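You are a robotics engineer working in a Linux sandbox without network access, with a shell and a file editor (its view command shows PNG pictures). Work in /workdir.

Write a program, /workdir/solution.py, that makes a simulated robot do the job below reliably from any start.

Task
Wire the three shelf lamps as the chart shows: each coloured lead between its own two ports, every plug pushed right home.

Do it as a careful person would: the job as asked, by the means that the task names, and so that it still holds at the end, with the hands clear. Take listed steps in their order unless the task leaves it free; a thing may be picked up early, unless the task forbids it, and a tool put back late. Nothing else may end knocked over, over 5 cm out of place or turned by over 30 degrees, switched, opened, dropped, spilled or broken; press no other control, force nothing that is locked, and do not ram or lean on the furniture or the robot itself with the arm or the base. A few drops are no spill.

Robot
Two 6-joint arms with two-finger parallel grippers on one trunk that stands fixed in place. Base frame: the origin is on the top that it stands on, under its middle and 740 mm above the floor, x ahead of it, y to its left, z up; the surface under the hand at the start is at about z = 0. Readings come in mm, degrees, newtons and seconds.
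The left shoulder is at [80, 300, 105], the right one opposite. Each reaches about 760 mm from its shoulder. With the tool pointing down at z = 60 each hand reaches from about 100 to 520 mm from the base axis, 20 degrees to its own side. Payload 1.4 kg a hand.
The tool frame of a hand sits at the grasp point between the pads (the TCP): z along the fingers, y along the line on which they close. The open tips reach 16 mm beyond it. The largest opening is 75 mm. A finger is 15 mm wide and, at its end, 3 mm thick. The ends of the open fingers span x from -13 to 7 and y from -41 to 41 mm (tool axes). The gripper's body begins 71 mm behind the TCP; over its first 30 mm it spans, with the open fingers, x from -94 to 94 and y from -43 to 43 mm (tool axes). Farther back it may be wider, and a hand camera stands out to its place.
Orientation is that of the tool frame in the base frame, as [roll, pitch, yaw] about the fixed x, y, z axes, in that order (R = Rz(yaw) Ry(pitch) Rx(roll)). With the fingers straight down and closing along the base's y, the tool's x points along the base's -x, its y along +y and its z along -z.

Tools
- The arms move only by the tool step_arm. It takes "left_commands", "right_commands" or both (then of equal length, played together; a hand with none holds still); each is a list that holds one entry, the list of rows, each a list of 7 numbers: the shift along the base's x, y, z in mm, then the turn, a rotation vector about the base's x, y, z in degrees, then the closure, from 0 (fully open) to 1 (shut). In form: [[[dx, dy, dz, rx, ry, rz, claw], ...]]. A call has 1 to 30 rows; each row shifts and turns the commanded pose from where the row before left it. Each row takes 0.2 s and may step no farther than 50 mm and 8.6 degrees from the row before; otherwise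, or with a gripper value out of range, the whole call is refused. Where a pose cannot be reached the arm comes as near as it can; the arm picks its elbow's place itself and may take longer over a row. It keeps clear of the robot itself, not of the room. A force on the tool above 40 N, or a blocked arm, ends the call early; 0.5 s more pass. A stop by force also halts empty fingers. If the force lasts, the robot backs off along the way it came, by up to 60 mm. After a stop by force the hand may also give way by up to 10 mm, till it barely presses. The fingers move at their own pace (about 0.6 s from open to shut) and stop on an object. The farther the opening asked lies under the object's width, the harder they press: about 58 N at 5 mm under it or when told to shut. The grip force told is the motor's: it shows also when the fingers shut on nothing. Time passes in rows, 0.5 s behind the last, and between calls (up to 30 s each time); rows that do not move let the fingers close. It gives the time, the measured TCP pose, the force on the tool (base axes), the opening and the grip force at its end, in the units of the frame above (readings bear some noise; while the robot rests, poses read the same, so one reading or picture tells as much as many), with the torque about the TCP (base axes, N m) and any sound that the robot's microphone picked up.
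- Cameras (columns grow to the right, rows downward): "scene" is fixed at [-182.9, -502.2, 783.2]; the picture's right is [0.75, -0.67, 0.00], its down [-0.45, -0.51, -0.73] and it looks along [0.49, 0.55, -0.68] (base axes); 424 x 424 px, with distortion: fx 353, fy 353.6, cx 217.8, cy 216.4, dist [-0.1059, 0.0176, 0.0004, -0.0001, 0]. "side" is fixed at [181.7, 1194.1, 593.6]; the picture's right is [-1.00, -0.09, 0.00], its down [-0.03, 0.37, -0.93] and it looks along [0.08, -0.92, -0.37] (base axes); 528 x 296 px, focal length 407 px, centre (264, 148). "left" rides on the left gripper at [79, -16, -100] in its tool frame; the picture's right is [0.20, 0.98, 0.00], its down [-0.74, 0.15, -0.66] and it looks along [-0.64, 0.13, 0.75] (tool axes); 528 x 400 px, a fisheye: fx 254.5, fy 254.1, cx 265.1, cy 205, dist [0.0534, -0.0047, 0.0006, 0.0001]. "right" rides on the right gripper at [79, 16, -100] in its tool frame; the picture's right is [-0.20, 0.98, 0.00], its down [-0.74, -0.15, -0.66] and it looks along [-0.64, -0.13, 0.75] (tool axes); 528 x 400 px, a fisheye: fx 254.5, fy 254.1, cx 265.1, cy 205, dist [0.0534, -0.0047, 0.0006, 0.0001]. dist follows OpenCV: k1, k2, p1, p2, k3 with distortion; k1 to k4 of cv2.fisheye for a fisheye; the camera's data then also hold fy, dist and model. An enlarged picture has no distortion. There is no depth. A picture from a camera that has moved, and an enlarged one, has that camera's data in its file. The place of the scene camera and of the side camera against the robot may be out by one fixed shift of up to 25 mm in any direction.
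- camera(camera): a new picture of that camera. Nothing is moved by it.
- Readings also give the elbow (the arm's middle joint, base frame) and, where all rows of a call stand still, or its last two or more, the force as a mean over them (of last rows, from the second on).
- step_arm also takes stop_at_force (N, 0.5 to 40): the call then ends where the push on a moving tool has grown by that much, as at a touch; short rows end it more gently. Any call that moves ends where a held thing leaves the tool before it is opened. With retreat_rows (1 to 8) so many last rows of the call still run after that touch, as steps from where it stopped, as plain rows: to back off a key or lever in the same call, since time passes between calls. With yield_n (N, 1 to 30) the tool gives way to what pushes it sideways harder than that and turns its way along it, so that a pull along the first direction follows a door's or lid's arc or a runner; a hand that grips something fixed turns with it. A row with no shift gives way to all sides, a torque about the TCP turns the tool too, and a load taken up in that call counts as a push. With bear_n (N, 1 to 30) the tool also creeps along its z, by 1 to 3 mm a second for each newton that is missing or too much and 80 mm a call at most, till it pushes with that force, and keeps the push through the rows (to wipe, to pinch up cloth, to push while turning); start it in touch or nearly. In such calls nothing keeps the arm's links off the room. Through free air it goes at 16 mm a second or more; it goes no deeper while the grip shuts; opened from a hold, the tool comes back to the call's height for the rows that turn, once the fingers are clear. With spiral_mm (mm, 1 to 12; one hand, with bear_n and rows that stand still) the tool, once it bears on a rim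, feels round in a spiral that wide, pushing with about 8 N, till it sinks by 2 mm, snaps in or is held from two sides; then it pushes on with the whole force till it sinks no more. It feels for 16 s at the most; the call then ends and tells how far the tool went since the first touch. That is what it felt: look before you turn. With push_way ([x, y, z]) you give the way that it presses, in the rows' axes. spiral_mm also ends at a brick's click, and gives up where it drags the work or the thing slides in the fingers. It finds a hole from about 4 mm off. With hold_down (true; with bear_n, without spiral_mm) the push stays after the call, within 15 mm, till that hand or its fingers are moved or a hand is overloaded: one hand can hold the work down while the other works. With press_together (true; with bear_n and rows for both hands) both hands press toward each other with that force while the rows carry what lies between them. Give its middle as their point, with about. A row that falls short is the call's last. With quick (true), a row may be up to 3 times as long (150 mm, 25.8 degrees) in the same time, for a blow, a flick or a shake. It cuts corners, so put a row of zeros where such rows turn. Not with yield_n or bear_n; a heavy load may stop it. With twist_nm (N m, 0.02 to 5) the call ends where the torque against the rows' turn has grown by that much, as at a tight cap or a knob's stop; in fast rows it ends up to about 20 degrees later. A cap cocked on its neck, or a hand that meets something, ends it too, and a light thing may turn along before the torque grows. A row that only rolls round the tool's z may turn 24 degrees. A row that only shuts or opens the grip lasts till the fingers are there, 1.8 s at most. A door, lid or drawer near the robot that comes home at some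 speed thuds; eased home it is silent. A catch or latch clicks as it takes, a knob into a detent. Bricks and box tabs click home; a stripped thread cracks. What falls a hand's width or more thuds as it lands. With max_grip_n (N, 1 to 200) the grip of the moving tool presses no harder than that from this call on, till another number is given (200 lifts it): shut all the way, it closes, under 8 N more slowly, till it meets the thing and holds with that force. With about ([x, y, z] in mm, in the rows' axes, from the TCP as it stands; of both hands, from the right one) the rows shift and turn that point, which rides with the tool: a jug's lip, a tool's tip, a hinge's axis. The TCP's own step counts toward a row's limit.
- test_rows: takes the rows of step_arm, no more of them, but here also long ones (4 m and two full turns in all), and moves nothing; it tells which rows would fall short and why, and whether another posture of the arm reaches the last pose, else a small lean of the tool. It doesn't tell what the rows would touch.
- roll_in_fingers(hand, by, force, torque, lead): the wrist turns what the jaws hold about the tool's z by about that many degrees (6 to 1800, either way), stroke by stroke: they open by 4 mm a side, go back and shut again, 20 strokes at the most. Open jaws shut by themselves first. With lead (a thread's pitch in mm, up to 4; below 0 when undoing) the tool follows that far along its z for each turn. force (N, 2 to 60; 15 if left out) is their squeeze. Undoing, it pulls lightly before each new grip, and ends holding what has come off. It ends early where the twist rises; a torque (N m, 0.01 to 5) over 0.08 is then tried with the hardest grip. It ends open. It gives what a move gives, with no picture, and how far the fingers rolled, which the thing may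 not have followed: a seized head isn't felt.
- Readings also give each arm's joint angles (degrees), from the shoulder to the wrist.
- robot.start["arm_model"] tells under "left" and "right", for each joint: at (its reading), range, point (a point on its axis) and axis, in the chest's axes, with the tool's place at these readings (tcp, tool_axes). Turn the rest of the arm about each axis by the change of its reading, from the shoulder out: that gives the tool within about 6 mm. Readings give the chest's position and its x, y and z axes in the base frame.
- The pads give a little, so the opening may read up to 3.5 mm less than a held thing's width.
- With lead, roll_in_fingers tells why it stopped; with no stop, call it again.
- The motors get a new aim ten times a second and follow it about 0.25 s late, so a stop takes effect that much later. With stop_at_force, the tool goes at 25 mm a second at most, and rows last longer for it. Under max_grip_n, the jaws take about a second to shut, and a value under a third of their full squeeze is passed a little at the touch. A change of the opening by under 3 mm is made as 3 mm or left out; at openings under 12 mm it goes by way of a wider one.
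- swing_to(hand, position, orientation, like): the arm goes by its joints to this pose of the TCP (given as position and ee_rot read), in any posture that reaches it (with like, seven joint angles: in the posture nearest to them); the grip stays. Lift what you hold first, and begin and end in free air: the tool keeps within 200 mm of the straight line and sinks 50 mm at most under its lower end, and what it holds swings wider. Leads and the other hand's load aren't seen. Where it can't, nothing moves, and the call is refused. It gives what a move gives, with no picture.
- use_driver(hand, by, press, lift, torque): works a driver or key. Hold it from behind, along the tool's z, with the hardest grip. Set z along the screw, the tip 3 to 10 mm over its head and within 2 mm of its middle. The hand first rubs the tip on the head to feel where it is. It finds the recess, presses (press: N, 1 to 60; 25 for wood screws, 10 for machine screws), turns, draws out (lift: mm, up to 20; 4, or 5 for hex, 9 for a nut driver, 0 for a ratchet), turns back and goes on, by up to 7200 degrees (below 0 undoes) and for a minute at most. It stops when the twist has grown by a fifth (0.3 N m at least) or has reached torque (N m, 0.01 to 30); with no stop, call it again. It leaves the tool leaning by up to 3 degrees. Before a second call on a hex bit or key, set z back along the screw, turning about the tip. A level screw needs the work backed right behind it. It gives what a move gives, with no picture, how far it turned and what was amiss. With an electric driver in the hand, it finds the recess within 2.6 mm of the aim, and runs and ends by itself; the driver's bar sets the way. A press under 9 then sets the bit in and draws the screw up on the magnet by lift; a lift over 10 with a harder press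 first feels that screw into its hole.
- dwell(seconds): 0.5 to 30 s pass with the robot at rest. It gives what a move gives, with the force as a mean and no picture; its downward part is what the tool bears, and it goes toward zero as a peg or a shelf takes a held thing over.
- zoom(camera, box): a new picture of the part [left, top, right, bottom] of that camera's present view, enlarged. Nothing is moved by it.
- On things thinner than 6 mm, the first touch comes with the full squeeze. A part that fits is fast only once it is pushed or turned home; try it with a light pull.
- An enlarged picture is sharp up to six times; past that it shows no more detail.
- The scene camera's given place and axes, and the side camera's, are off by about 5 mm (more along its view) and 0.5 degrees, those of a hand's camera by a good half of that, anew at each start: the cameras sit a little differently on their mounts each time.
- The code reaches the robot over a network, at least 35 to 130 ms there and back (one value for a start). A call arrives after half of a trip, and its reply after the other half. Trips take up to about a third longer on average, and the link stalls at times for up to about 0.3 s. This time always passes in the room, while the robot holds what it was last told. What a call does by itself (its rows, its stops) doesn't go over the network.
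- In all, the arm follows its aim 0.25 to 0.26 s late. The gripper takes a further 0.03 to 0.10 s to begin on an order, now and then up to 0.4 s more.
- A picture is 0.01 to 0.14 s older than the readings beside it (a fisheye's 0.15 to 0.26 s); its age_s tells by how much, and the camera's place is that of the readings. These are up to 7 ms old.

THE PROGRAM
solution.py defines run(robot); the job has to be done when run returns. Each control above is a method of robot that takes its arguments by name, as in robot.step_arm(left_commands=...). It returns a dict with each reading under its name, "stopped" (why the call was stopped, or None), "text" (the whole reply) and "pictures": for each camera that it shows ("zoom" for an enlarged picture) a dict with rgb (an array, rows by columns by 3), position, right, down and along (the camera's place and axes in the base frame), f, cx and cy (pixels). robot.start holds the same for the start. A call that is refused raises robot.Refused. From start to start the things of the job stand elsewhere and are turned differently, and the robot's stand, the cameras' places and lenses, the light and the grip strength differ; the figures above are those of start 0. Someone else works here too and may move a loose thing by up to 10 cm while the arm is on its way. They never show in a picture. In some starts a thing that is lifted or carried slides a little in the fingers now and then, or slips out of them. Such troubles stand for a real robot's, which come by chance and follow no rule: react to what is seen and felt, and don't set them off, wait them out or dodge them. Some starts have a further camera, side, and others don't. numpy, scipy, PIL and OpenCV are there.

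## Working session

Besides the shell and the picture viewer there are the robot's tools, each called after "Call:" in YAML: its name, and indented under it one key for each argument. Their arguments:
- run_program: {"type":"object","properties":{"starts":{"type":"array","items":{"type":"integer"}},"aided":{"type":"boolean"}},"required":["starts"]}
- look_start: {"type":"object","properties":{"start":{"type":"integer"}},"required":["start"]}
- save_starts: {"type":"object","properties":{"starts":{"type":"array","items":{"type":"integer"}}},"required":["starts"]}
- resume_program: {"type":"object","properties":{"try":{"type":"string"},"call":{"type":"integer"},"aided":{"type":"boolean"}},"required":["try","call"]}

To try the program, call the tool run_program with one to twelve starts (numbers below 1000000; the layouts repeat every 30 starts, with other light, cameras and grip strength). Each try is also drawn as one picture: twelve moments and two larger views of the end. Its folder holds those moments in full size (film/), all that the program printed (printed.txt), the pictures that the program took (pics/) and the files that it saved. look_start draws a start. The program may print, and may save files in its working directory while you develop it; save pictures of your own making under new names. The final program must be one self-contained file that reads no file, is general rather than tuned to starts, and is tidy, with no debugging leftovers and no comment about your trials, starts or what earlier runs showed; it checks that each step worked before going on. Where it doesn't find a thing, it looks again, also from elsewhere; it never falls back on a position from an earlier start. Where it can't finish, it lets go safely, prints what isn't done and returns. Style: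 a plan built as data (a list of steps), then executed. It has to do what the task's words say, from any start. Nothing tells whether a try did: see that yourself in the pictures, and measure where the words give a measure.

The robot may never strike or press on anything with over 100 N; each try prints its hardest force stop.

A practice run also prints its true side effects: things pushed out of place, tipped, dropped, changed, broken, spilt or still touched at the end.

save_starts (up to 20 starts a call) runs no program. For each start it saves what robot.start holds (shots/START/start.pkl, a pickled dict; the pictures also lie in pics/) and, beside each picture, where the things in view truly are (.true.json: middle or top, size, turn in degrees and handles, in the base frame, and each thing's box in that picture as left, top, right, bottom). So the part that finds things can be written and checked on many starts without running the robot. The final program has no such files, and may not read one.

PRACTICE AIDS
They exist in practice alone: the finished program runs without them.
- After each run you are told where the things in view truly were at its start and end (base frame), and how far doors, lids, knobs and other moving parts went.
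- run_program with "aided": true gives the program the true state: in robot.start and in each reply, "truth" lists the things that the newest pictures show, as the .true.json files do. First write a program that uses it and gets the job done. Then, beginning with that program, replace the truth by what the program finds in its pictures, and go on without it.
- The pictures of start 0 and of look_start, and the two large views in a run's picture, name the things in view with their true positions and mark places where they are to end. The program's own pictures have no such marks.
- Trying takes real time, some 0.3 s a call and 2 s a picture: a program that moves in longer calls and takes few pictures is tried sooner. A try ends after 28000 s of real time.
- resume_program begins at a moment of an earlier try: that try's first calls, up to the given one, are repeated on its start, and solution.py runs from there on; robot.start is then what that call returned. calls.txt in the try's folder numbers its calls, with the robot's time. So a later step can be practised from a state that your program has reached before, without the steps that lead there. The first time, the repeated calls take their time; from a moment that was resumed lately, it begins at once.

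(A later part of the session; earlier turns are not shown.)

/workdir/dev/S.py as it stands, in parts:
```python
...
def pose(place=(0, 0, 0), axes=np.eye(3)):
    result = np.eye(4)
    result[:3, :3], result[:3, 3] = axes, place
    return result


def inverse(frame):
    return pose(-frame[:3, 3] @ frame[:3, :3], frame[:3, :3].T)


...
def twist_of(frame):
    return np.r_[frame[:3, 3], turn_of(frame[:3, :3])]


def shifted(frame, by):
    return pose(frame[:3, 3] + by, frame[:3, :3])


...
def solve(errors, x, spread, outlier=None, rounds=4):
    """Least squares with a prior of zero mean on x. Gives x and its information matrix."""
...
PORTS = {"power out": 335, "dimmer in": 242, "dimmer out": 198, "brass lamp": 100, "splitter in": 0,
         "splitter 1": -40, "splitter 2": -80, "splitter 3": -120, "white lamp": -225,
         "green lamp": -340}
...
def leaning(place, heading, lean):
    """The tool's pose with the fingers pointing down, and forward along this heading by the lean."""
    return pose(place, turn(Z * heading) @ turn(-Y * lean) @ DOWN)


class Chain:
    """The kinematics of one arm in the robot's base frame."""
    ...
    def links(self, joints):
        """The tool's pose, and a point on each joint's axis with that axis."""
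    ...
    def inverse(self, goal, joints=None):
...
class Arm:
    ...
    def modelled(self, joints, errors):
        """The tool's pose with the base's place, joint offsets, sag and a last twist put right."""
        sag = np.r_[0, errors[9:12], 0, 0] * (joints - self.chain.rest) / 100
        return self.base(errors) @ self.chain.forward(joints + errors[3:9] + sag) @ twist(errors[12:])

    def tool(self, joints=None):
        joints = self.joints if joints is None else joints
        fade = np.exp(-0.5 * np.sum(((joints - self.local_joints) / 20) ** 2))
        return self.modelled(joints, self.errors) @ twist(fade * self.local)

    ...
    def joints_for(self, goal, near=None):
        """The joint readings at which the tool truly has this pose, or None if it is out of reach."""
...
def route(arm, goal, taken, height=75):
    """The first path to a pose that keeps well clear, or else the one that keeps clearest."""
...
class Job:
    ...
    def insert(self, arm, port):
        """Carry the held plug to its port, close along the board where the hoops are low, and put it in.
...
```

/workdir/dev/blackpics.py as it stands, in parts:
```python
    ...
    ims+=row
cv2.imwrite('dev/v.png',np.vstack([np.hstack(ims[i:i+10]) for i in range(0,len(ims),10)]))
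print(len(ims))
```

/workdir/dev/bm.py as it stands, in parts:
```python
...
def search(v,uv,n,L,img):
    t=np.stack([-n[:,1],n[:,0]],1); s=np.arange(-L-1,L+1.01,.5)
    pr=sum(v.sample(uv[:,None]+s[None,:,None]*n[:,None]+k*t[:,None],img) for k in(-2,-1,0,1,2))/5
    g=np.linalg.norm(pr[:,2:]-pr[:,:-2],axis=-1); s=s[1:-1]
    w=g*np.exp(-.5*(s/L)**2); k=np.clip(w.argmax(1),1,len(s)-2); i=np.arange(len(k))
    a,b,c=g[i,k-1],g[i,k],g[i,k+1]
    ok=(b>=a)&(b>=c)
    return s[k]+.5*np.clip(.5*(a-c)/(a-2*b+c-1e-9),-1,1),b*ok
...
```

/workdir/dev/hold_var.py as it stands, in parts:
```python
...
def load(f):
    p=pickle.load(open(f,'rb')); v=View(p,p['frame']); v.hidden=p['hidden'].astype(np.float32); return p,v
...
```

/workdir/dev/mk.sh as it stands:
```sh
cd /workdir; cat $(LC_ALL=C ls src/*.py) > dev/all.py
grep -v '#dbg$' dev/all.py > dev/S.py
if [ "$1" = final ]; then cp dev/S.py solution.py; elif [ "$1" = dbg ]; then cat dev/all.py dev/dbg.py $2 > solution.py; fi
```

```bash
cd /workdir; grep -v '#dbg$' src/f_room.py; grep -v '#dbg$' src/e_arm.py | sed -n 70,254p
```

```text
# ---------------------------------------------------------------- keeping clear

def spaced(corners, pitch):
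    """Points along the lines between all of these corners."""
    corners = np.array(corners, float)
    return np.vstack([np.linspace(a, b, int(np.linalg.norm(b - a) / pitch) + 2)
                      for k, a in enumerate(corners) for b in corners[k + 1:]])


FINGER_SKIN = np.vstack([spaced(FINGER_PARTS[0], 7), spaced(FINGER_PARTS[1], 14),
                         spaced([(-52, 0, -47), (-52, 18, -50), (-94, 0, -66), (-94, 18, -66)], 10)])
HAND_SKIN = np.vstack([spaced([(x, y, z) for x in (-94, 20) for y in (-43, 43) for z in (-71, -101)], 16),
                       spaced([(x, y, z) for x in (60, 97) for y in (-38, 38) for z in (-88, -130)], 16),
                       spaced([(x, y, z) for x in (-35, 35) for y in (-35, 35) for z in (-101, -200)], 25)])
FIXTURES = [(low, high) for low, high, _ in BOXES + [PLANK]] + [
    ((15, 205, 62), (50, 235, 80)), ((85, -700, 0), (400, 700, 400))] + [
    ((12, PORTS[port] - 24, 62), (70, PORTS[port] + 24, 129)) for port in PORTS if "lamp" in port]


def clearance(arm, joints, gap, taken):
    """How far the hand stays from the table, the board, the plugs in it and the rest of the robot."""
    tool, base = arm.tool(joints), arm.base()
    fingers = carry(tool, np.vstack([on_finger(FINGER_SKIN, gap, sign) for sign in (1, -1)]))
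    hand = carry(tool, HAND_SKIN)
    points = np.vstack([fingers, hand])
    boxes = FIXTURES + [((-48, PORTS[port] - 5, 29), (0, PORTS[port] + 5, 39)) for port in taken]
    low, high = np.array(boxes).transpose(1, 0, 2)[:, :, None]
    room = np.linalg.norm(np.maximum(0, np.maximum(low - points, points - high)), axis=2).min()
    other = -1 if arm.side == "left" else 1
    posts = carry(base, [(0, 0, 0)] + [(x, 320 * other, 0) for x in (60, 180, 300)])
    wrist = carry(base, arm.chain.links(joints)[1][3:5])
    sides = min(points[:, 1].min(), wrist[:, 1].min() - 40) - (PLANK[0][1] - 190)
    return min(room, sides, hand[:, 2].min() - 15, fingers[:, 2].min() + 10,
               np.linalg.norm(points[:, :2] - posts[:, None, :2], axis=2).min() - 70)


def stance(arm, tool, gap, taken, room=4, margin=3.5):
    """The joint angles for this pose of the tool if it is within reach and clear, else None."""
    joints = arm.joints_for(tool)
    if joints is None or arm.chain.margin(joints) < margin or clearance(arm, joints, gap, taken) < room:
        return None
    return None if arm.hindered([joints]) else joints


def ways(arm, goal, end, height):
    """Paths for the tool to a pose: up, across and down. It goes more slowly with a plug."""
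    start, pace = arm.tool(), 35 if arm.held is None else 18
    for rise, back in ((0, 0), (0, 40), (30, 0), (30, 60), (60, 0), (60, 30), (-30, 0), (0, 100), (100, 0)):
        first, last = (shifted(tool, [min(0, -30 - back - tool[0, 3]) * (back > 0), 0,
                                      max(0, height + rise - tool[2, 3])]) for tool in (start, goal))
        up, over = arm.line(arm.joints, first, 20), arm.joints_for(last, end)
        down = None if up is None or over is None else arm.line(over, goal, 20)
        if down is None:
            continue
        steps = int(max(7 * np.abs(over - up[-1]).max(), np.linalg.norm(first[:3, 3] - last[:3, 3])) / pace) + 2
        for across in (arm.line(up[-1], last, pace), list(np.linspace(up[-1], over, steps)[1:])):
            if across is not None and np.abs(across[-1] - over).max() < 1:
                yield up + across + down


def route(arm, goal, taken, height=75):
    """The first path to a pose that keeps well clear, or else the one that keeps clearest."""
    end = arm.joints_for(goal)
    if end is None:
        raise Trouble(f"the {arm.side} arm can't reach there")
    gap, tight = max(arm.gap, arm.opening), []
    needed = min(8, *(clearance(arm, joints, gap, taken) - 1.5 for joints in (arm.joints, end)))
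    for path in ways(arm, goal, end, height):
        room = min(clearance(arm, joints, gap, taken) for joints in path)
        if room > min(1, needed) and not arm.hindered(path):
            if room > needed:
                return path
            tight.append((room, path))
    if not tight:
        raise Short(f"the {arm.side} arm has no clear way")
    return max(tight, key=lambda way: way[0])[1]


def way_back(arm, taken):
    """A short path out of a tight posture toward the one in which the arm began, as far as it keeps clear."""
    gap, change = max(arm.gap, arm.opening), arm.chain.rest - arm.joints
    needed = min(8, clearance(arm, arm.joints, gap, taken) - 1.5)
    steps = max(5, np.abs(change).max() / 4, np.linalg.norm((arm.tool(arm.chain.rest) - arm.tool())[:3, 3]) / 10)
    path = (arm.joints + change * k / steps for k in range(1, 6))
    return list(takewhile(lambda joints: clearance(arm, joints, gap, taken) > needed, path))

class Arm:
    """One arm with its camera. It learns from its pictures of the board where it truly is."""

    def __init__(self, robot, side):
        self.robot, self.side, self.heard_pop = robot, side, False
        self.chain = Chain(robot.start["arm_model"][side], robot.start["chest position"])
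        self.read(robot.start)
        self.aim, self.bias = self.chain.forward(self.joints), np.zeros(6)
        self.gap, self.held, self.wide = 75.0, None, None
        self.mount = camera_mount(side)
        self.stand, self.errors, self.fixes = pose(-BOARD_AHEAD * X), np.zeros(18), []
        self.local, self.local_joints = np.zeros(6), self.joints

    def call(self, control, **arguments):
        """Use one of the robot's controls, and listen for a plug that pops out of its port."""
        reply = control(**arguments)
        self.heard_pop |= "pop" in reply["text"]
        return reply

    def read(self, reply):
        told = np.array(reply[self.side + "_joint angles"])[TURNING]
        axes = Rotation.from_euler("xyz", reply[self.side + "_ee_rot"], degrees=True).as_matrix()
        joints = self.chain.inverse(pose(reply[self.side + "_position"], axes), told)
        self.joints = told if joints is None else joints
        self.opening, self.time = reply[self.side + "_finger_gap"], reply["time"]

    # ---- where the tool truly is

    def base(self, errors=None):
        errors = self.errors if errors is None else errors
        return pose((*errors[:2], 0), turn(Z * errors[2])) @ self.stand

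    def modelled(self, joints, errors):
        """The tool's pose with the base's place, joint offsets, sag and a last twist put right."""
        sag = np.r_[0, errors[9:12], 0, 0] * (joints - self.chain.rest) / 100
        return self.base(errors) @ self.chain.forward(joints + errors[3:9] + sag) @ twist(errors[12:])

    def tool(self, joints=None):
        joints = self.joints if joints is None else joints
        fade = np.exp(-0.5 * np.sum(((joints - self.local_joints) / 20) ** 2))
        return self.modelled(joints, self.errors) @ twist(fade * self.local)

    def own_side(self, place, heading, lean):
        """A pose that is given in the base frame for the left arm, mirrored for the right one."""
        sign = 1 if self.side == "left" else -1
        return self.base() @ leaning(np.multiply(place, [1, sign, 1]), heading * sign, lean)

    def joints_for(self, goal, near=None):
        """The joint readings at which the tool truly has this pose, or None if it is out of reach."""
        back = inverse(self.base())
        joints = self.chain.inverse(back @ goal) if near is None else near
        for _ in range(3):
            if joints is not None:
                error = inverse(back @ self.tool(joints)) @ self.chain.forward(joints)
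                joints = self.chain.inverse(back @ goal @ error, joints)
        return joints if joints is not None and self.chain.margin(joints) > 0 else None

    def learn(self, fix, joints):
        """Take in where the camera was seen to be at these joint readings."""
        slack = np.diag(np.square([0.6, 0.6, 0.6, 0.2, 0.2, 0.2]))
        weight = np.linalg.cholesky(np.linalg.inv(np.linalg.inv(fix.information) + slack)).T
        self.fixes = self.fixes[:6] + self.fixes[6:][-20:] + [(joints, inverse(fix.frame), weight)]
        spread = [30, 30, 5] + [2] * 6 + [1.5] * 3 + [1.5] * 3 + [0.5] * 3

        def errors(x):
            return np.concatenate([w @ twist_of(seen @ self.modelled(angles, x) @ self.mount)
                                   for angles, seen, w in self.fixes])

        self.errors, _ = solve(errors, self.errors, spread, outlier=3, rounds=2 if len(self.fixes) > 4 else 6)
        camera = self.modelled(joints, self.errors) @ self.mount
        step = np.linalg.solve(fix.information + np.linalg.inv(4 * slack),
                               fix.information @ twist_of(inverse(camera) @ fix.frame))
        self.local, self.local_joints = twist_of(self.mount @ twist(step) @ inverse(self.mount)), joints

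    # ---- pictures

    def view(self, picture, margin):
        view = View(picture, self.tool() @ self.mount)
        gap = self.opening if self.held is None else 2 * RADIUS
        view.hidden = np.maximum(view.hidden, hand_cover(view, self.mount, gap, margin))
        return view

    def look(self, margin=1.0):
        self.wide = self.view(self.call(self.robot.camera, camera=self.side)["pictures"][self.side], margin)
        return self.wide

    def zoom(self, place, width):
        """An enlarged picture of this many millimetres around a place."""
        frame = self.tool() @ self.mount
        half = np.clip(self.wide.scale(place, frame) * width / 2, 40, 150)
        middle = np.clip(self.wide.project(place, frame), half, self.wide.size - half)
        box = [int(round(k)) for k in (*(middle - half), *(middle + half))]
        return self.view(self.call(self.robot.zoom, camera=self.side, box=box)["pictures"]["zoom"], 0.3)

    # ---- moving

    def play(self, aims, gap=None, **limits):
        """Send the motors through these joint angles. Gives the robot's replies as text."""
        self.gap = self.gap if gap is None else gap
        claw = float(np.clip(1 - self.gap / 75, 0, 1))
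        rows, aim = [], self.aim
        for joints in aims:
            goal = self.chain.forward(np.clip(joints + self.bias, self.chain.low + 2, self.chain.high - 2))
            size = max(np.linalg.norm(goal[:3, 3] - aim[:3, 3]) / 45,
                       np.linalg.norm(turn_of(goal[:3, :3] @ aim[:3, :3].T)) / 8)
            for left in range(int(size) + 1, 0, -1):
                part = blend(aim, goal, 1 / left)
                shift = np.round(part[:3, 3] - aim[:3, 3], 1)
                swing = np.round(turn_of(part[:3, :3] @ aim[:3, :3].T), 1)
                aim = pose(aim[:3, 3] + shift, turn(swing) @ aim[:3, :3])
                rows.append(([*shift.tolist(), *swing.tolist(), claw], aim))
        text = ""
        for first in range(0, len(rows), 30):
            batch = rows[first:first + 30]
            reply = self.call(self.robot.step_arm, **{self.side + "_commands": [[row for row, _ in batch]]}, **limits)
            self.read(reply)
            self.aim, text = batch[-1][1], text + reply["text"]
            if reply["stopped"] or "out of reach" in reply["text"]:
                self.aim, self.bias = self.chain.forward(self.joints), np.zeros(6)
                if reply["stopped"]:
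                    raise Stopped(f"the {self.side} arm was stopped ({reply['stopped']})", text)
                raise Short(f"the {self.side} arm fell short", text)
        return text

    def hindered(self, path):
        """Whether the robot finds that the arm would meet its body on a path, or a little nearer in."""
        if not any(map(self.chain.cramped, path)):
            return False
        rows, aim = [], self.aim
        for joints in path[::-len(path) // 15][::-1]:
            goal = self.chain.forward(joints)
            goal = shifted(goal, 7 * unit((self.chain.points[0] - goal[:3, 3]) * [1, 1, 0]) * (len(path) == 1))
            rows.append([*(goal - aim)[:3, 3].tolist(), *turn_of(goal[:3, :3] @ aim[:3, :3].T).tolist(), 0.5])
            aim = goal
        text = self.robot.test_rows(**{self.side + "_commands": [rows]})["text"]
        return "fall short" in text

    def line(self, joints, goal, step):
        """Joint angles along a straight line of the tool from these angles on, or None."""
        start, path = self.tool(joints), [joints]
        size = max(np.linalg.norm(goal[:3, 3] - start[:3, 3]) / step,
                   np.linalg.norm(turn_of(goal[:3, :3] @ start[:3, :3].T)) / min(7, step / 3))
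        for share in np.linspace(0, 1, int(size) + 2)[1:]:
            path.append(self.joints_for(blend(start, goal, share), path[-1]))
            if path[-1] is None:
                return None
        return path[1:]

    def follow(self, path, gap=None, **limits):
        """Go along a path of joint angles, each joint led ahead by its friction."""
        lead, aims = np.zeros(6), []
        for before, joints in zip([self.joints, *path], path):
            lead = np.clip(lead + 8 * (joints - before), -FRICTION, FRICTION)
            aims.append(joints + 0.8 * lead)
        self.play(aims + path[-1:], gap, **limits)

    def move(self, goal, step, **limits):
        path = self.line(self.joints, goal, step)
        if path is None:
            raise Trouble(f"the {self.side} arm can't go that way")
        self.follow(path, **limits)

    def settle(self, goal, within=(2.5, 2.5, 0.9), tries=3):
        """Come to rest at a pose close by. Swinging the aims ever less leaves no friction standing."""
        joints = self.joints_for(goal, self.joints)
        if joints is None:
            raise Trouble(f"the {self.side} arm can't reach there")
        sizes = [*np.repeat([1.3, -1.15, 1.0, -0.85, 0.7, -0.5], 2), 0]
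        for _ in range(tries):
            self.play([joints + size * FRICTION * [1, 1, -1, 1, 1, 1] for size in sizes])
            self.bias = np.clip(self.bias + 0.6 * (joints - self.joints), -2, 2)
            if (np.abs(self.tool()[:3, 3] - goal[:3, 3]) < within).all():
                break

    def strain(self, joints, force):
        """How far the aims have to lead to press on the held plug with this force."""
        slopes = self.chain.slopes(joints, self.held[:3, 3])[1][:3]
        return slopes.T @ (force @ self.base()[:3, :3]) * np.degrees(1) / STIFFNESS

    def grip(self, gap):
        self.play([self.joints] * 4, gap)
```

```bash
cd /workdir; L=runs/043_start547124/log.txt; sed -n 678,707p $L | cut -c1-200; python - <<'EOF'
import pickle,numpy as np,cv2,glob,sys
sys.path.insert(0,'dev')
from S import *
np.set_printoptions(precision=1,suppress=True,linewidth=200)
ims=[]
for f in sorted(glob.glob('runs/043_start547124/19[0-9][ws].pkl')+glob.glob('runs/043_start547124/20[0-1][ws].pkl')):
    p=pickle.load(open(f,'rb')); tool=p['frame']@inverse(p['mount'])
    print(f[-8:],p['side'],p['joints'],'tool',tool[:3,3],'z',tool[:3,2].round(2)*100,'cam',p['frame'][:3,3])
    if f[-5]=='w':
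        im=np.ascontiguousarray((255*(p['rgb'][...,::-1]/255.)**.7).astype(np.uint8)); cv2.putText(im,f[-8:-4],(3,14),0,.5,(255,255,255),1); ims.append(im)
while len(ims)%3: ims.append(0*ims[0])
cv2.imwrite('dev/v.png',np.vstack([np.hstack(ims[i:i+3]) for i in range(0,len(ims),3)]))
EOF
```

```text
 1259 c650 == check splitter 1
 1263 c652   fix [-1.3  1.8 -1.6  0.2  0.2  0.2] 0.87 0
 1263 c652     pic 188w
 1263 c653     pic 189s
 1263 c653   check splitter 1 False (np.float64(-0.07), np.float64(0.5), np.float64(1.0)) [ -1.6   3.8 267.4] [427.0]
 1263 c653 == check splitter in
 1263 c654     pic 190s
 1263 c654   check splitter in False (np.float64(0.21), np.float64(0.4), np.float64(0.76)) [ -1.8 -36.2 267.4] [426.0]
 1274 c657   fix [ 3.1 -7.8 -1.  -0.5  0.5  0.9] 0.59 0
 1274 c657     pic 191w
 1274 c658     pic 192s
 1274 c658   check splitter in True (np.float64(10.54), np.float64(-3.1), np.float64(0.52)) [   9.2 -116.7  185. ] [426.0]
 1274 c658 == check brass lamp
 1278 c659     ~ r [ 60.7  54.  174.7] F [-11.4, -6.1, -9.1] 
 1278 c660   fix [-0.1 -3.6 -0.8  0.4  1.4 -1. ] 0.16 0
 1278 c660     pic 193w
 1278 c661     pic 194s
 1278 c661   check brass lamp False None [  37.5 -159.   188.5] [427.0]
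 1283 c662     ~ r [ 91.8  78.4 128.3] F [-7.9, -3.7, -6.0] ['stopped in row 4 (right hand): the force on the tool passed its limit at 40 N (the readings are from after the stop); the commanded pose i
 1283 c662 !! the right arm was stopped (stopped in row 4 (right hand): the force on the tool passed its limit at 40 N (the readings are from after the stop); the commanded pose is now the measured on
 1283 c662 plan brass lamp dimmer out dimmer in power out
 1283 c662 == check brass lamp
 1286 c664   fix [-2.8 -0.1  1.7  0.5  0.7 -1.1] 0.19 0
 1286 c664     pic 195w
 1286 c665     pic 196s
 1286 c665   check brass lamp False None [  11.3 -172.2  190.4] [427.0]
 1292 c667   fix [ 0.9 -1.2 -0.8 -0.2 -0.5 -0.6] 0.74 0
 1292 c667     pic 197w
 1292 c668     pic 198s
 1292 c668   check brass lamp False (np.float64(-0.19), np.float64(-0.5), np.float64(0.97)) [  4.6 -61.5 189.6] [427.0]
190s.pkl right [ 9.  14.6 78.7 75.3 71.6 98.3] tool [-14.4 -76.5 184.5] z [  1.  32. -95.] cam [ -1.1 -36.2 301.4]
191w.pkl right [ 27.3  34.8  48.7  77.4  71.3 -62.3] tool [ 23.7 -10.  156.7] z [ -0.  37. -93.] cam [   9.2 -116.7  219. ]
192s.pkl right [ 27.3  34.8  48.7  77.4  71.3 -62.3] tool [ 23.7 -10.  156.7] z [ -0.  37. -93.] cam [   9.2 -116.7  219. ]
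193w.pkl right [ 31.8  43.   33.   73.   71.5 -59. ] tool [ 60.7  54.  174.7] z [ 13.  47. -87.] cam [ 40.1 -59.  222.5]
194s.pkl right [ 31.8  43.   33.   73.   71.5 -59. ] tool [ 60.7  54.  174.7] z [ 13.  47. -87.] cam [ 40.1 -59.  222.5]
195w.pkl right [ 32.6  39.5  39.5  76.4  73.9 -56.7] tool [ 31.   35.3 165. ] z [  6.  39. -92.] cam [ 11.1 -72.2 224.4]
196s.pkl right [ 32.6  39.5  39.5  76.4  73.9 -56.7] tool [ 31.   35.3 165. ] z [  6.  39. -92.] cam [ 11.1 -72.2 224.4]
197w.pkl right [ 51.8  37.   52.7  80.6  87.6 -98.1] tool [-52.9  96.3 130.1] z [  -1.    6. -100.] cam [  5.5  38.5 223.6]
198s.pkl right [ 51.8  37.   52.7  80.6  87.6 -98.1] tool [-52.9  96.3 130.1] z [  -1.    6. -100.] cam [  5.5  38.5 223.6]
199w.pkl left [ 5.7 23.8 76.8 81.7 70.5 97.6] tool [-17.1 240.9 145.9] z [ -5. -33. -94.] cam [  3.9 200.1 262.3]
200s.pkl left [ 5.7 23.8 76.8 81.7 70.5 97.6] tool [-17.1 240.9 145.9] z [ -5. -33. -94.] cam [  3.9 200.1 262.3]
201w.pkl left [  0.3  16.5  78.8  83.3  70.6 107.9] tool [-18.6 277.1 181.9] z [  5. -33. -94.] cam [ 11.4 243.4 298.6]
```

View /workdir/dev/v.png

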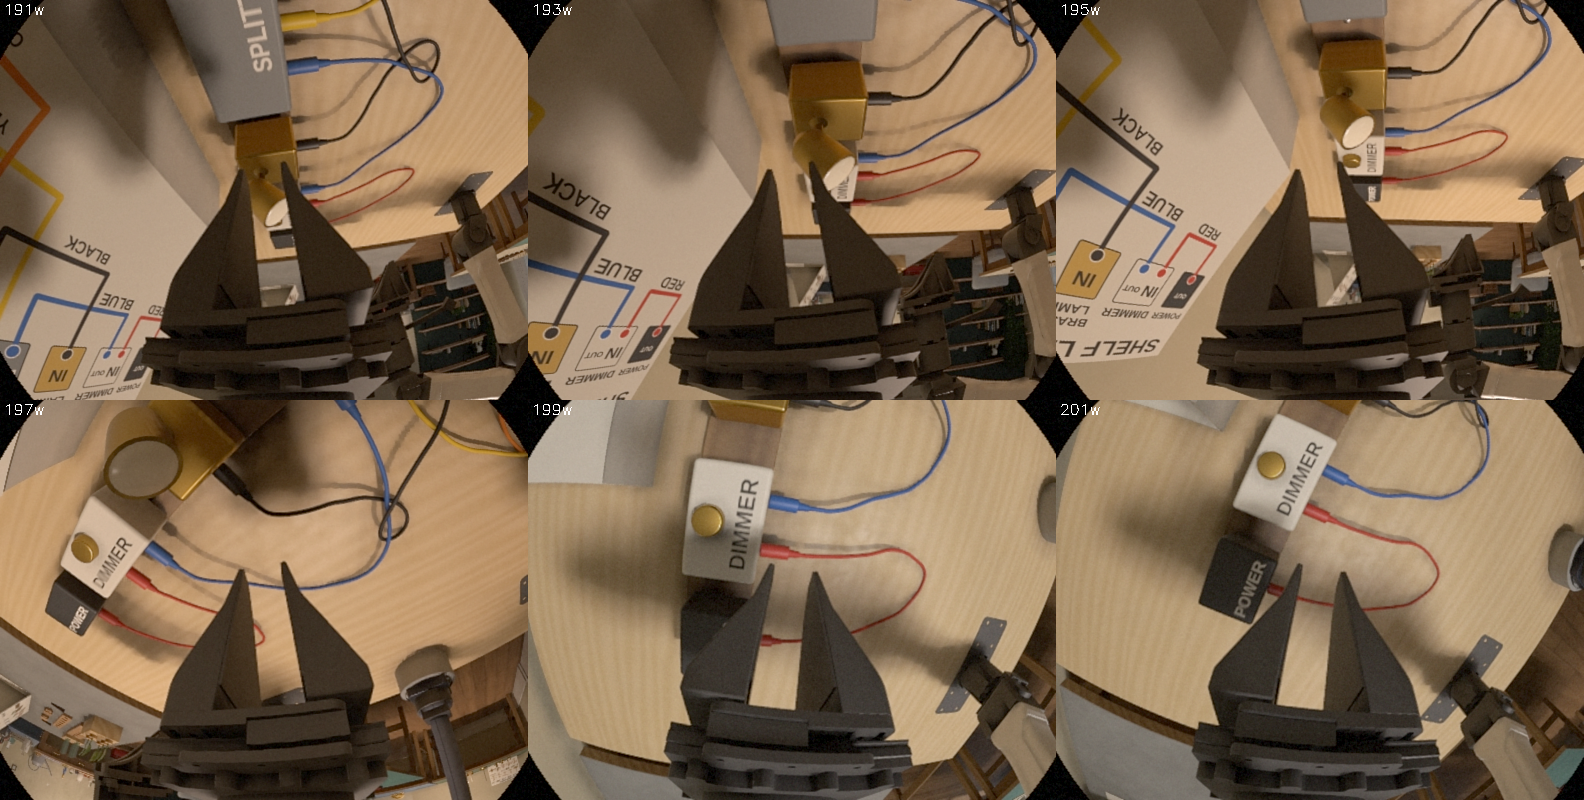

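```bash
cd /workdir; sed -n '655,664p' runs/043_start547124/calls.txt; cat > solution.py <<'EOF'
def run(robot):
    keys = ("time", "right_position", "right_ee_rot", "right_contact_force", "right_joint angles", "right_elbow")
    print(robot.start["text"][:1500])
    for _ in range(3):
        r = robot.dwell(seconds=0.5)
        print([r[k] for k in keys])
    print(robot.start.get("arm_model", {}).get("right"))
EOF
cd dev; python - <<'EOF'
import pickle,numpy as np,glob
from S import *
st=pickle.load(open(glob.glob('../shots/*/start.pkl')[0],'rb'))
c=Chain(st['arm_model']['right'],st['chest position'])
print(c.low,c.high,c.rest)
for e in range(-10,80,10):
    j=np.array([32,40,e,76,73,-57.]); P=c.links(j)[1]; print(e,np.linalg.norm(P[3]-P[1]).round(1))
EOF
grep -v '#dbg$' ../src/e_arm.py | sed -n 1,69p
```

```text
655 1272.3 s step_arm
656 1274.1 s step_arm
657 1274.1 s camera
658 1274.6 s zoom
659 1278.0 s step_arm
660 1278.1 s camera
661 1278.3 s zoom
662 1282.6 s step_arm
663 1286.3 s step_arm
664 1286.3 s camera
[-148.  -88.    2.  -88.    2. -118.] [173. 118. 175.  88. 178. 118.] [ 0.49 25.52 73.96 81.27 89.05  0.94]
-10 505.2
0 512.5
10 516.0
20 515.5
30 511.1
40 502.8
50 490.6
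60 474.8
70 455.3


# ---------------------------------------------------------------- the arms

FRICTION = np.array([0.4, 1.0, 1.0, 1.15, 0.85, 0.9])           # degrees that a joint trails its aim
STIFFNESS = np.radians([80, 80, 80, 10, 10, 10]) * 1000         # N mm to a degree
TURNING = [0, 1, 3, 4, 5, 6]
BOARD_AHEAD = 450                                               # the middle of the search for the board
DOWN = np.diag([-1.0, 1.0, -1.0])


def leaning(place, heading, lean):
    """The tool's pose with the fingers pointing down, and forward along this heading by the lean."""
    return pose(place, turn(Z * heading) @ turn(-Y * lean) @ DOWN)


class Chain:
    """The kinematics of one arm in the robot's base frame."""

    def __init__(self, model, chest):
        self.rest = np.array(model["at"])[TURNING]
        self.low, self.high = np.array(model["range"])[TURNING].T
        self.points = np.array(model["point"])[TURNING] + chest
        self.axes = unit(np.array(model["axis"])[TURNING])
        self.tool = pose(np.add(model["tcp"], chest), squared_up(np.transpose(model["tool_axes"])))

    def links(self, joints):
        """The tool's pose, and a point on each joint's axis with that axis."""
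        frame, pivots, axes = np.eye(4), [], []
        for axis, point, angle in zip(self.axes, self.points, joints - self.rest):
            pivots.append(carry(frame, point))
            axes.append(frame[:3, :3] @ axis)
            swing = turn(axis * angle)
            frame = frame @ pose(point - swing @ point, swing)
        return frame @ self.tool, np.array(pivots), np.array(axes)

    def forward(self, joints):
        return self.links(joints)[0]

    def slopes(self, joints, point=(0, 0, 0)):
        """The tool's pose, and how a point of it shifts and turns with each joint."""
        tool, pivots, axes = self.links(joints)
        return tool, np.vstack([np.radians(np.cross(axes, carry(tool, point) - pivots)).T, axes.T])

    def inverse(self, goal, joints=None):
        if joints is None:
            out = carry(goal, -166 * Z) - self.points[0]
            bearing, mirror = np.degrees(np.arctan2(out[1], out[0])), np.sign(self.axes[0, 2])
            roll = wrapped(heading_of(goal @ pose(axes=turn(Z * 90))) - 90 - bearing)
            joints = np.array([mirror * bearing, 15, 100, 50, 90, -mirror * roll])
        for _ in range(25):
            tool, slopes = self.slopes(joints)
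            error = np.r_[goal[:3, 3] - tool[:3, 3], turn_of(goal[:3, :3] @ tool[:3, :3].T)]
            if np.abs(error).max() < 0.005:
                return joints
            step = np.linalg.lstsq(slopes, error, rcond=1e-4)[0]
            joints = joints + step * min(1, 20 / np.abs(step).max())
        return None

    def margin(self, joints):
        """Degrees left to the nearest limit, or to the stretched elbow."""
        return min((joints - self.low).min(), (self.high - joints).min(), (joints[2] - 18) / 2)

    def cramped(self, joints):
        """Whether the hand is so near its own shoulder that only the robot can tell if it is clear."""
        hand = carry(self.forward(joints), HAND_SKIN)
        near = np.linalg.norm(hand[:, :2] - self.points[0, :2], axis=1) < 80
        return joints[2] > 144 or (near & (hand[:, 2] < 180)).any()
```

Call:
resume_program:
  try: "043_start547124"
  call: 659

```text
start 547124: the program ran to its end; ended at 1281 s after 3 calls; force stops 0; side effects: none; picture: runs/044_start547124/film.png
truly, at the start (base frame, mm): red lead middle [171.0, -20.0, 6.0]; red barrel plug middle [253.0, 76.0, 6.0], turned -56.0 degrees; red barrel plug middle [286.0, -3.0, 7.0], turned -61.0 degrees; blue lead middle [260.0, 141.0, 3.0]; blue barrel plug middle [371.0, 193.0, 7.0], turned -86.0 degrees; blue barrel plug middle [377.0, 103.0, 7.0], turned -86.0 degrees; yellow lead middle [224.0, -375.0, 3.0]; yellow barrel plug middle [346.0, -365.0, 7.0], turned -107.0 degrees; yellow barrel plug middle [320.0, -451.0, 7.0], turned -107.0 degrees; black lead middle [204.0, -88.0, 4.0]; black barrel plug middle [326.0, -79.0, 6.0], turned -108.0 degrees; black barrel plug middle [301.0, -165.0, 7.0], turned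 -107.0 degrees; orange lead middle [277.0, -86.0, 3.0]; orange barrel plug middle [397.0, -59.0, 7.0], turned -97.0 degrees; orange barrel plug middle [384.0, -148.0, 7.0], turned -99.0 degrees; wiring chart middle [651.0, -87.0, 178.0], turned -91.0 degrees
truly, at the end (base frame, mm): red lead middle [315.0, 194.0, 17.0]; red barrel plug middle [425.0, 259.0, 34.0], turned -87.0 degrees; red barrel plug middle [426.0, 166.0, 34.0], turned -88.0 degrees; blue lead middle [321.0, 18.0, 18.0]; blue barrel plug middle [426.0, 123.0, 34.0], turned -89.0 degrees; blue barrel plug middle [426.0, -75.0, 34.0], turned -90.0 degrees; yellow lead middle [327.0, -230.0, 17.0]; yellow barrel plug middle [427.0, -115.0, 34.0], turned -90.0 degrees; yellow barrel plug middle [427.0, -300.0, 33.0], turned -90.0 degrees; black lead middle [343.0, -63.0, 23.0]; black barrel plug middle [427.0, -155.0, 34.0], turned -92.0 degrees; black barrel plug middle [427.0, 25.0, 34.0], turned -89.0 degrees; orange lead middle [328.0, -289.0, 15.0]; orange barrel plug middle [427.0, -195.0, 34.0], turned -90.0 degrees; orange barrel plug middle [427.0, -415.0, 34.0], turned -91.0 degrees; wiring chart middle [651.0, -87.0, 178.0], turned -91.0 degrees
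time: 1278.0
left_position: [266.3, 331.2, 127.2]
left_ee_rot: [179.6, 6.7, -177.0]
left_contact_force: [0.1, -0.2, 0.3]
left_wrist_torque: [0.06, -0.01, 0.03]
left_finger_gap: 24.3
left_finger_force: 0.1
left_joint angles: [-7.7, -10.5, 0.0, 112.8, 71.0, 89.9, -4.7]
left_elbow: [32.0, 295.9, 365.1]
right_position: [500.6, -6.7, 195.1]
right_ee_rot: [-159.6, 29.9, -78.5]
right_contact_force: [-12.1, -5.0, -9.2]
right_wrist_torque: [0.57, -0.9, 0.07]
right_finger_gap: 19.5
right_finger_force: 0.1
right_joint angles: [31.8, 42.8, 0.0, 33.3, 72.8, 71.5, -59.0]
right_elbow: [229.2, -195.1, 299.1]
right joints allow a turn about the tool's z of: [10.0, -60.0]
chest position: [-0.0, -0.1, 105.0]
chest axes: [[1.0, 0.0, 0.0], [0.0, 1.0, 0.0], [0.0, 0.0, 1.0]]
stops so far: 8
[1279.1, [502.1, -5.8, 195.9], [-159.3, 30.1, -78.4], [-11.4, -6.0, -9.1], [31.8, 43.1, 0.0, 32.7, 72.8, 71.4, -59.0], [230.2, -193.9, 297.9]]
[1280.2, [502.2, -5.8, 196.0], [-159.3, 30.1, -78.4], [-11.4, -5.2, -9.1], [31.8, 43.1, 0.0, 32.7, 72.8, 71.4, -59.0], [230.2, -193.9, 297.9]]
[1281.3, [502.3, -5.8, 196.0], [-159.3, 30.1, -78.4], [-11.0, -6.2, -9.7], [31.8, 43.1, 0.0, 32.7, 72.8, 71.4, -59.0], [230.2, -193.9, 297.9]]
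{'at': [0.63, 23.93, 0.0, 73.57, 80.96, 88.82, 1.14], 'range': [[-148.0, 173.0], [-88.0, 118.0], [0.0, 0.0], [2.0, 175.0], [-88.0, 88.0], [2.0, 178.0], [-118.0, 118.0]], 'point': [[60.0, -300.0, -40.9], [80.0, -299.8, 0.0], [80.0, -299.8, 0.0], [187.1, -298.6, 241.3], [437.8, -295.8, 268.9], [479.3, -295.4, 196.0], [440.7, -295.1, 159.6]], 'axis': [[0.0, 0.0, 1.0], [-0.011, 0.9999, 0.0], [0.0, 0.0, 0.0], [-0.011, 0.9999, 0.0], [-0.011, 0.9999, 0.0], [-0.9996, -0.011, -0.027], [0.0268, 0.021, -0.9994]], 'slides': [False, False, False, False, False, False, False], 'tcp': [400.3, -291.9, 27.5], 'tool_axes': [[-0.9996, 0.0089, -0.0266], [0.0084, 0.9997, 0.0212], [0.0268, 0.021, -0.9994]]}
```

```bash
cd /workdir; sh dev/mk.sh final; grep 'errors\|mount\|board' runs/043_start547124/log.txt | head; cd dev; cat > sing.py <<'EOF'
import pickle,numpy as np,glob,re
from S import *
np.set_printoptions(precision=1,suppress=True,linewidth=200)
st=pickle.load(open(glob.glob('../shots/*/start.pkl')[0],'rb'))
st['arm_model']['right']={'at': [0.63, 23.93, 0.0, 73.57, 80.96, 88.82, 1.14], 'range': [[-148.0, 173.0], [-88.0, 118.0], [0.0, 0.0], [2.0, 175.0], [-88.0, 88.0], [2.0, 178.0], [-118.0, 118.0]], 'point': [[60.0, -300.0, -40.9], [80.0, -299.8, 0.0], [80.0, -299.8, 0.0], [187.1, -298.6, 241.3], [437.8, -295.8, 268.9], [479.3, -295.4, 196.0], [440.7, -295.1, 159.6]], 'axis': [[0.0, 0.0, 1.0], [-0.011, 0.9999, 0.0], [0.0, 0.0, 0.0], [-0.011, 0.9999, 0.0], [-0.011, 0.9999, 0.0], [-0.9996, -0.011, -0.027], [0.0268, 0.021, -0.9994]], 'tcp': [400.3, -291.9, 27.5], 'tool_axes': [[-0.9996, 0.0089, -0.0266], [0.0084, 0.9997, 0.0212], [0.0268, 0.021, -0.9994]]}
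class R:
    start=st
    def test_rows(s,**k): return dict(text='')
job=Job(R()); arm=job.arms[1]
P=[pickle.load(open(f,'rb')) for f in sorted(glob.glob('../runs/043_start547124/*w.pkl'))]
P=[p for p in P if p['side']=='right'][-30:]
arm.mount=P[-1]['mount']; arm.stand=pose((-440,75,0))
def errors(x): return np.concatenate([twist_of(inverse(p['frame'])@arm.modelled(p['joints'],x)@arm.mount)*[1,1,1,3,3,3] for p in P])
arm.errors,_=solve(errors,arm.errors,[30, 30, 5] + [2] * 6 + [1.5] * 3 + [1.5] * 3 + [0.5] * 3,outlier=3,rounds=6); print(arm.errors)
p=pickle.load(open('../runs/043_start547124/191w.pkl','rb')); arm.joints=p['joints']; arm.gap=arm.opening=20
print('now',arm.tool()[:3,3])
for back in (120,180):
  for lean in (0,20):
    tool=leaning((0,0,0),90,lean); tool=shifted(tool,[0,100-back,220]-(tool@arm.mount)[:3,3])
    j=arm.joints_for(tool)
    print(back,lean,tool[:3,3],j,None if j is None else twist_of(inverse(tool)@arm.tool(j)))
    if j is not None:
        for q in route(arm,tool,set(PORTS),100): print('    ',q,arm.tool(q)[:3,3])
EOF
python sing.py
```

```text
    0 c0 == find the board with the left hand
    0 c1 left board [-119.   356.3  206.8] 0.92
    6 c3 left mount [ 0.3  0.   3.4  0.1  0.2 -0.3] 0.9125
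   20 c11 left errors [-4.1 -3.9  0.1  0.2  0.  -0.2 -0.8  0.1 -1.6  0.8  0.3 -0.3  0.4  0.4 -1.4  0.1 -0.3  0.1]
   20 c11 == find the board with the right hand
   20 c12 right board [-102.8 -202.2  238.9] 0.76
   30 c15 right mount [ 0.8  0.9  4.2 -0.  -0.2  0.1] 0.85
   44 c23 right errors [ 8.5  1.1  0.8  0.   0.1  1.3  6.   0.2  0.9 -0.1  0.1  0.1 -0.2  0.3 -0.8 -0.4  0.1  0. ]
[26.9  2.4  0.8 -0.3 -0.2  1.9  6.1 -0.1  0.5 -1.3 -1.3 -0.3 -0.3  0.6 -0.6 -0.2 -0.2 -0. ]
now [ 26.8  -9.2 160.1]
120 0 [ 16.5  55.3 122.4] None None
120 20 [ 16.5  84.2 154. ] None None
180 0 [ 16.5  -4.7 122.4] None None
180 20 [ 16.5  24.2 154. ] [ 32.4  39.1  42.9  78.9  73.7 -55.9] [ 0. -0. -0.  0.  0.  0.]
     [ 27.3  34.8  48.7  77.4  71.3 -62.3] [ 26.8  -9.2 160.1]
     [ 29.9  36.7  46.2  77.9  72.5 -59. ] [ 21.6   7.5 157.1]
     [ 32.4  39.1  42.9  78.9  73.7 -55.9] [ 16.5  24.2 154. ]
     [ 32.4  39.1  42.9  78.9  73.7 -55.9] [ 16.5  24.2 154. ]
```

```bash
cd /workdir; python - <<'EOF'
import glob,re,numpy as np,pickle
rows=[]
for f in sorted(glob.glob('runs/03[056]_*/log.txt')+glob.glob('runs/04[023]_*/log.txt')):
    pic=None
    for l in open(f):
        m=re.search(r'pic (\d+s)',l)
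        if m: pic=m.group(1)
        m=re.search(r'   check .*\) \[([^\]]*)\]|   check .*None \[([^\]]*)\]',l)
        if m:
            v=np.array((m.group(1) or m.group(2)).split(),float)
            p=pickle.load(open(f[:-7]+pic+'.pkl','rb')); rows.append((f[5:-8],pic,v,p['joints'],p['side']))
x=np.array([r[2][0] for r in rows]); e=np.array([r[3][2] for r in rows])
print(len(rows))
for lo,hi in ((0,35),(35,40),(40,45),(45,50),(50,60),(60,80),(80,180)):
    m=(e>=lo)&(e<hi); print(lo,hi,m.sum(),np.round(np.percentile(x[m],[0,50,100]),1) if m.any() else '')
np.set_printoptions(precision=1,suppress=True)
for r in rows:
    if abs(r[2][0])>11 or r[3][2]<42: print(*r)
EOF
```

```text
826
0 35 2 [ 7.2 22.4 37.5]
35 40 12 [-0.4  4.2 25.9]
40 45 16 [-3.1  4.2 12.2]
45 50 13 [-1.9  2.5 13.6]
50 60 53 [-2.6  3.3 13.2]
60 80 337 [-7.8  4.  15.2]
80 180 393 [-2.8  5.7 16.4]
035_start536059 106s [  6.1 121.2 153.9] [ 36.1  47.3  36.6  78.4  74.  -50.8] left
035_start655964 122s [  12.  -176.8  182.2] [ 32.   40.   41.2  76.3  71.9 -57.3] right
035_start655964 126s [ 13.7  -4.2 266. ] [  1.3  15.4  80.8  80.1  71.8 110.4] left
035_start655964 135s [ 12.8   0.2 258. ] [-12.8  10.1  88.8  78.6  71.8 110.7] left
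035_start655964 151s [  25.9 -170.5  185.2] [ 31.8  41.6  37.3  74.2  72.5 -56.8] right
035_start655964 153s [ 13.6 -52.9 185.3] [ 51.8  40.5  49.5  80.5  88.2 -98.7] right
035_start693731 112s [ 11.3  -1.2 259.5] [  20.7   18.1   78.2   80.2  107.2 -100.8] right
035_start693731 130s [ 12.3   4.8 263.2] [-14.8   7.5  89.2  78.6  71.6 108.2] left
035_start742333 160s [   4.4 -122.5  156.2] [ 31.6  46.7  38.5  81.8  72.5 -56.7] right
035_start744188 112s [ 12.    0.  258.2] [ 21.2  18.8  78.2  80.7 108.6 -99.9] right
035_start744188 124s [ 11.7  -0.1 260. ] [ 5.3 23.  70.8 84.1 70.3 98.5] left
036_start169199 139s [   7.2 -149.4  157.4] [ 31.1  49.3  28.8  81.1  62.5 -54.3] right
036_start259826 121s [  6.  124.3 139.9] [ 38.4  47.4  40.3  81.6  71.6 -65.4] left
036_start259826 126s [ 11.2  -1.9 259. ] [ -5.2  12.2  84.   80.1  71.7 102.1] right
036_start380461 148s [ 13.7  -2.7 219.1] [ 6.  22.6 80.3 75.4 70.9 94.5] left
036_start380461 150s [ 11.9  -1.1 265.3] [  0.5  13.1  82.8  79.2  71.  105. ] left
036_start380461 152s [ 12.1   2.1 261.2] [-13.7   8.3  89.   78.8  71.4 105.9] left
036_start389286 114s [ 14.1  -2.7 261.3] [ -7.   14.9  80.6  83.5  72.6 102.6] right
036_start472733 109s [   2.2 -122.4  155.5] [ 33.3  45.   39.7  78.4  72.9 -51.5] right
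036_start472733 110s [   2.1 -162.4  155.5] [ 33.3  45.   39.7  78.4  72.9 -51.5] right
036_start472733 114s [ 11.7   1.8 225.6] [-7.7 17.6 86.3 78.4 71.6 96.3] left
036_start476102 152s [ 11.1  -3.5 262.3] [-8.3 13.7 82.8 81.  71.9 95.9] right
036_start65998 148s [ 12.1   4.7 264.3] [ -0.6  11.5  84.4  77.4  72.7 105.3] left
036_start777804 120s [ 12.4  -1.2 215.8] [ 5.7 23.  81.7 76.3 71.1 98.3] left
036_start777804 130s [ 11.1 -94.5 184.5] [ 0.6 22.9 79.7 78.2 89.7 91.3] left
036_start777804 149s [ 11.5   1.4 261. ] [-19.2  12.4  84.1  80.3  71.8 102.2] right
036_start868713 127s [ 15.2  -0.6 213.7] [ 6.  25.9 77.  79.4 72.9 95.5] left
036_start868713 131s [ 13.1  -2.1 218.5] [-8.  17.7 87.6 75.6 72.7 95.4] left
036_start868713 133s [ 13.   -1.  264.7] [-13.6  10.5  86.9  78.9  72.9 105.9] left
040_start126270 155s [ 12.9   3.4 257.4] [ 10.3  23.9  70.2  83.4  71.1 105.9] right
040_start142849 132s [  -0.4 -121.9  153.9] [ 33.2  46.2  39.3  79.4  73.6 -55.1] right
040_start142849 133s [  -0.4 -161.9  153.9] [ 33.2  46.2  39.3  79.4  73.6 -55.1] right
040_start142849 141s [ 16.4   3.9 260.6] [-9.1 13.5 80.8 80.9 72.1 99.3] left
040_start142849 143s [ 11.8  -2.6 263. ] [-14.3   7.1  88.   78.   72.1 108.1] left
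040_start142849 149s [ 12.1 -60.6 225.8] [-17.3  11.2  82.7  83.2  90.4 104.8] left
040_start548589 146s [ 13.3   0.6 260.1] [-14.1   8.   89.9  77.2  71.3 110.3] left
040_start548589 150s [ 11.5 -60.2 181.5] [-4.4 22.1 79.9 78.8 89.5 89.7] left
040_start548589 152s [ 11.5 -91.8 181.9] [ 0.3 22.2 79.7 79.1 89.5 94.3] left
040_start697528 205s [   4.1 -119.4  154.8] [ 30.4  43.7  42.   81.9  73.3 -59.6] right
040_start697528 209s [ 11.3   0.7 262.8] [-13.3   8.9  88.3  77.6  74.3 105.6] right
040_start805722 166s [ 11.3   0.8 271.1] [-7.8 11.8 82.1 80.  72.3 96.6] left
040_start805722 168s [ 15.    1.1 260.3] [-22.   11.7  83.9  81.4  72.6  96.2] left
040_start838772 203s [ 12.   -2.1 218.1] [  5.5  22.   81.8  75.4  71.5 100.2] left
042_start168850 133s [ 12.   -2.2 261.3] [ -0.1  14.   82.5  78.6  72.1 105.9] left
042_start168850 137s [ 11.3   1.8 259.4] [-21.8  13.1  83.7  82.6  71.9  99.3] left
042_start41614 109s [  4.  121.9 156.2] [ 32.3  44.6  39.6  80.6  74.8 -60.3] left
042_start41614 110s [  4.1 161.9 156.2] [ 32.3  44.6  39.6  80.6  74.8 -60.3] left
042_start559094 114s [ 12.7   4.8 258.3] [ 21.6  22.6  70.2  82.4 107.8 -84.5] right
042_start559094 130s [ 11.6  -4.1 265.5] [  0.8  14.4  82.1  79.7  71.5 108.9] left
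042_start559094 145s [  12.2 -177.3  183.1] [ 31.8  40.1  42.3  76.2  72.7 -56.9] right
042_start893491 129s [ 13.2   2.5 268.8] [ 19.4  28.6  59.6  84.   71.4 109.2] left
043_start315222 122s [ 13.1   5.9 265.5] [-22.5  11.   84.3  81.   73.3  97.6] left
043_start315222 124s [ 14.2 -58.1 229.8] [-10.6  15.5  77.6  85.4  91.4  95.6] left
043_start315222 143s [ 12.5  -0.2 218.8] [ 15.1  27.   73.   78.1  73.9 105.9] right
043_start315222 145s [ 14.   -1.3 217.8] [  9.4  25.7  75.3  79.   73.5 100.2] right
043_start315222 157s [ 11.4   3.6 268.9] [-8.  12.6 82.3 78.9 72.7 96.2] left
043_start452259 151s [ 13.9  -2.2 262.9] [  0.5  13.3  83.3  78.3  71.1 109.9] left
043_start452259 153s [ 15.2   3.3 260.7] [-13.8   8.8  88.7  78.7  71.5 111.3] left
043_start547124 194s [  37.5 -159.   188.5] [ 31.8  43.   33.   73.   71.5 -59. ] right
043_start547124 196s [  11.3 -172.2  190.4] [ 32.6  39.5  39.5  76.4  73.9 -56.7] right
043_start547124 202s [ 11.6   1.4 264.6] [  0.3  16.5  78.8  83.3  70.6 107.9] left
043_start82424 136s [   9.9 -176.8  187.3] [ 32.   39.6  41.4  75.8  72.9 -56.1] right
043_start82424 142s [ 15.    2.1 263.7] [ -0.9  15.4  82.   79.4  71.4 107.2] left
043_start82424 157s [  19.2 -170.8  182.6] [ 32.3  41.7  39.   75.2  73.2 -56.5] right
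043_start840185 109s [   5.2 -152.5  140.3] [ 31.   45.6  39.7  76.7  61.9 -54. ] right
043_start840185 117s [ 11.8  -2.4 262.4] [ -9.7  15.1  81.6  81.2  69.4 101.5] left
043_start846104 172s [ 13.4  -1.4 265. ] [  0.6  15.5  80.6  79.8  71.6 108.6] left
043_start846104 191s [ 12.2  -0.3 262.2] [ 7.7 17.5 76.1 77.6 71.4 99.5] right
043_start846104 193s [ 12.3  -1.2 261.5] [ 1.2 17.5 76.3 80.1 71.2 92.3] right
```

```bash
cd /workdir; grep -n "best_in_reach" -n src/*.py; wc -l src/*.py; md5sum solution.py
```

```text
src/h_job.py:131:    def best_in_reach(self, choices, gap):
src/h_job.py:208:        arm = self.best_in_reach(choices, 60)
src/h_job.py:661:        arm = self.best_in_reach(choices, 20)
   193 src/a_base.py
   128 src/b_board.py
    32 src/bb_chart.py
    57 src/c_hand.py
   395 src/d_plug.py
   254 src/e_arm.py
    87 src/f_room.py
   764 src/h_job.py
    50 src/i_plan.py
  1960 total
bacc4fbb747ff8c23edd2ab1288266be  solution.py
```

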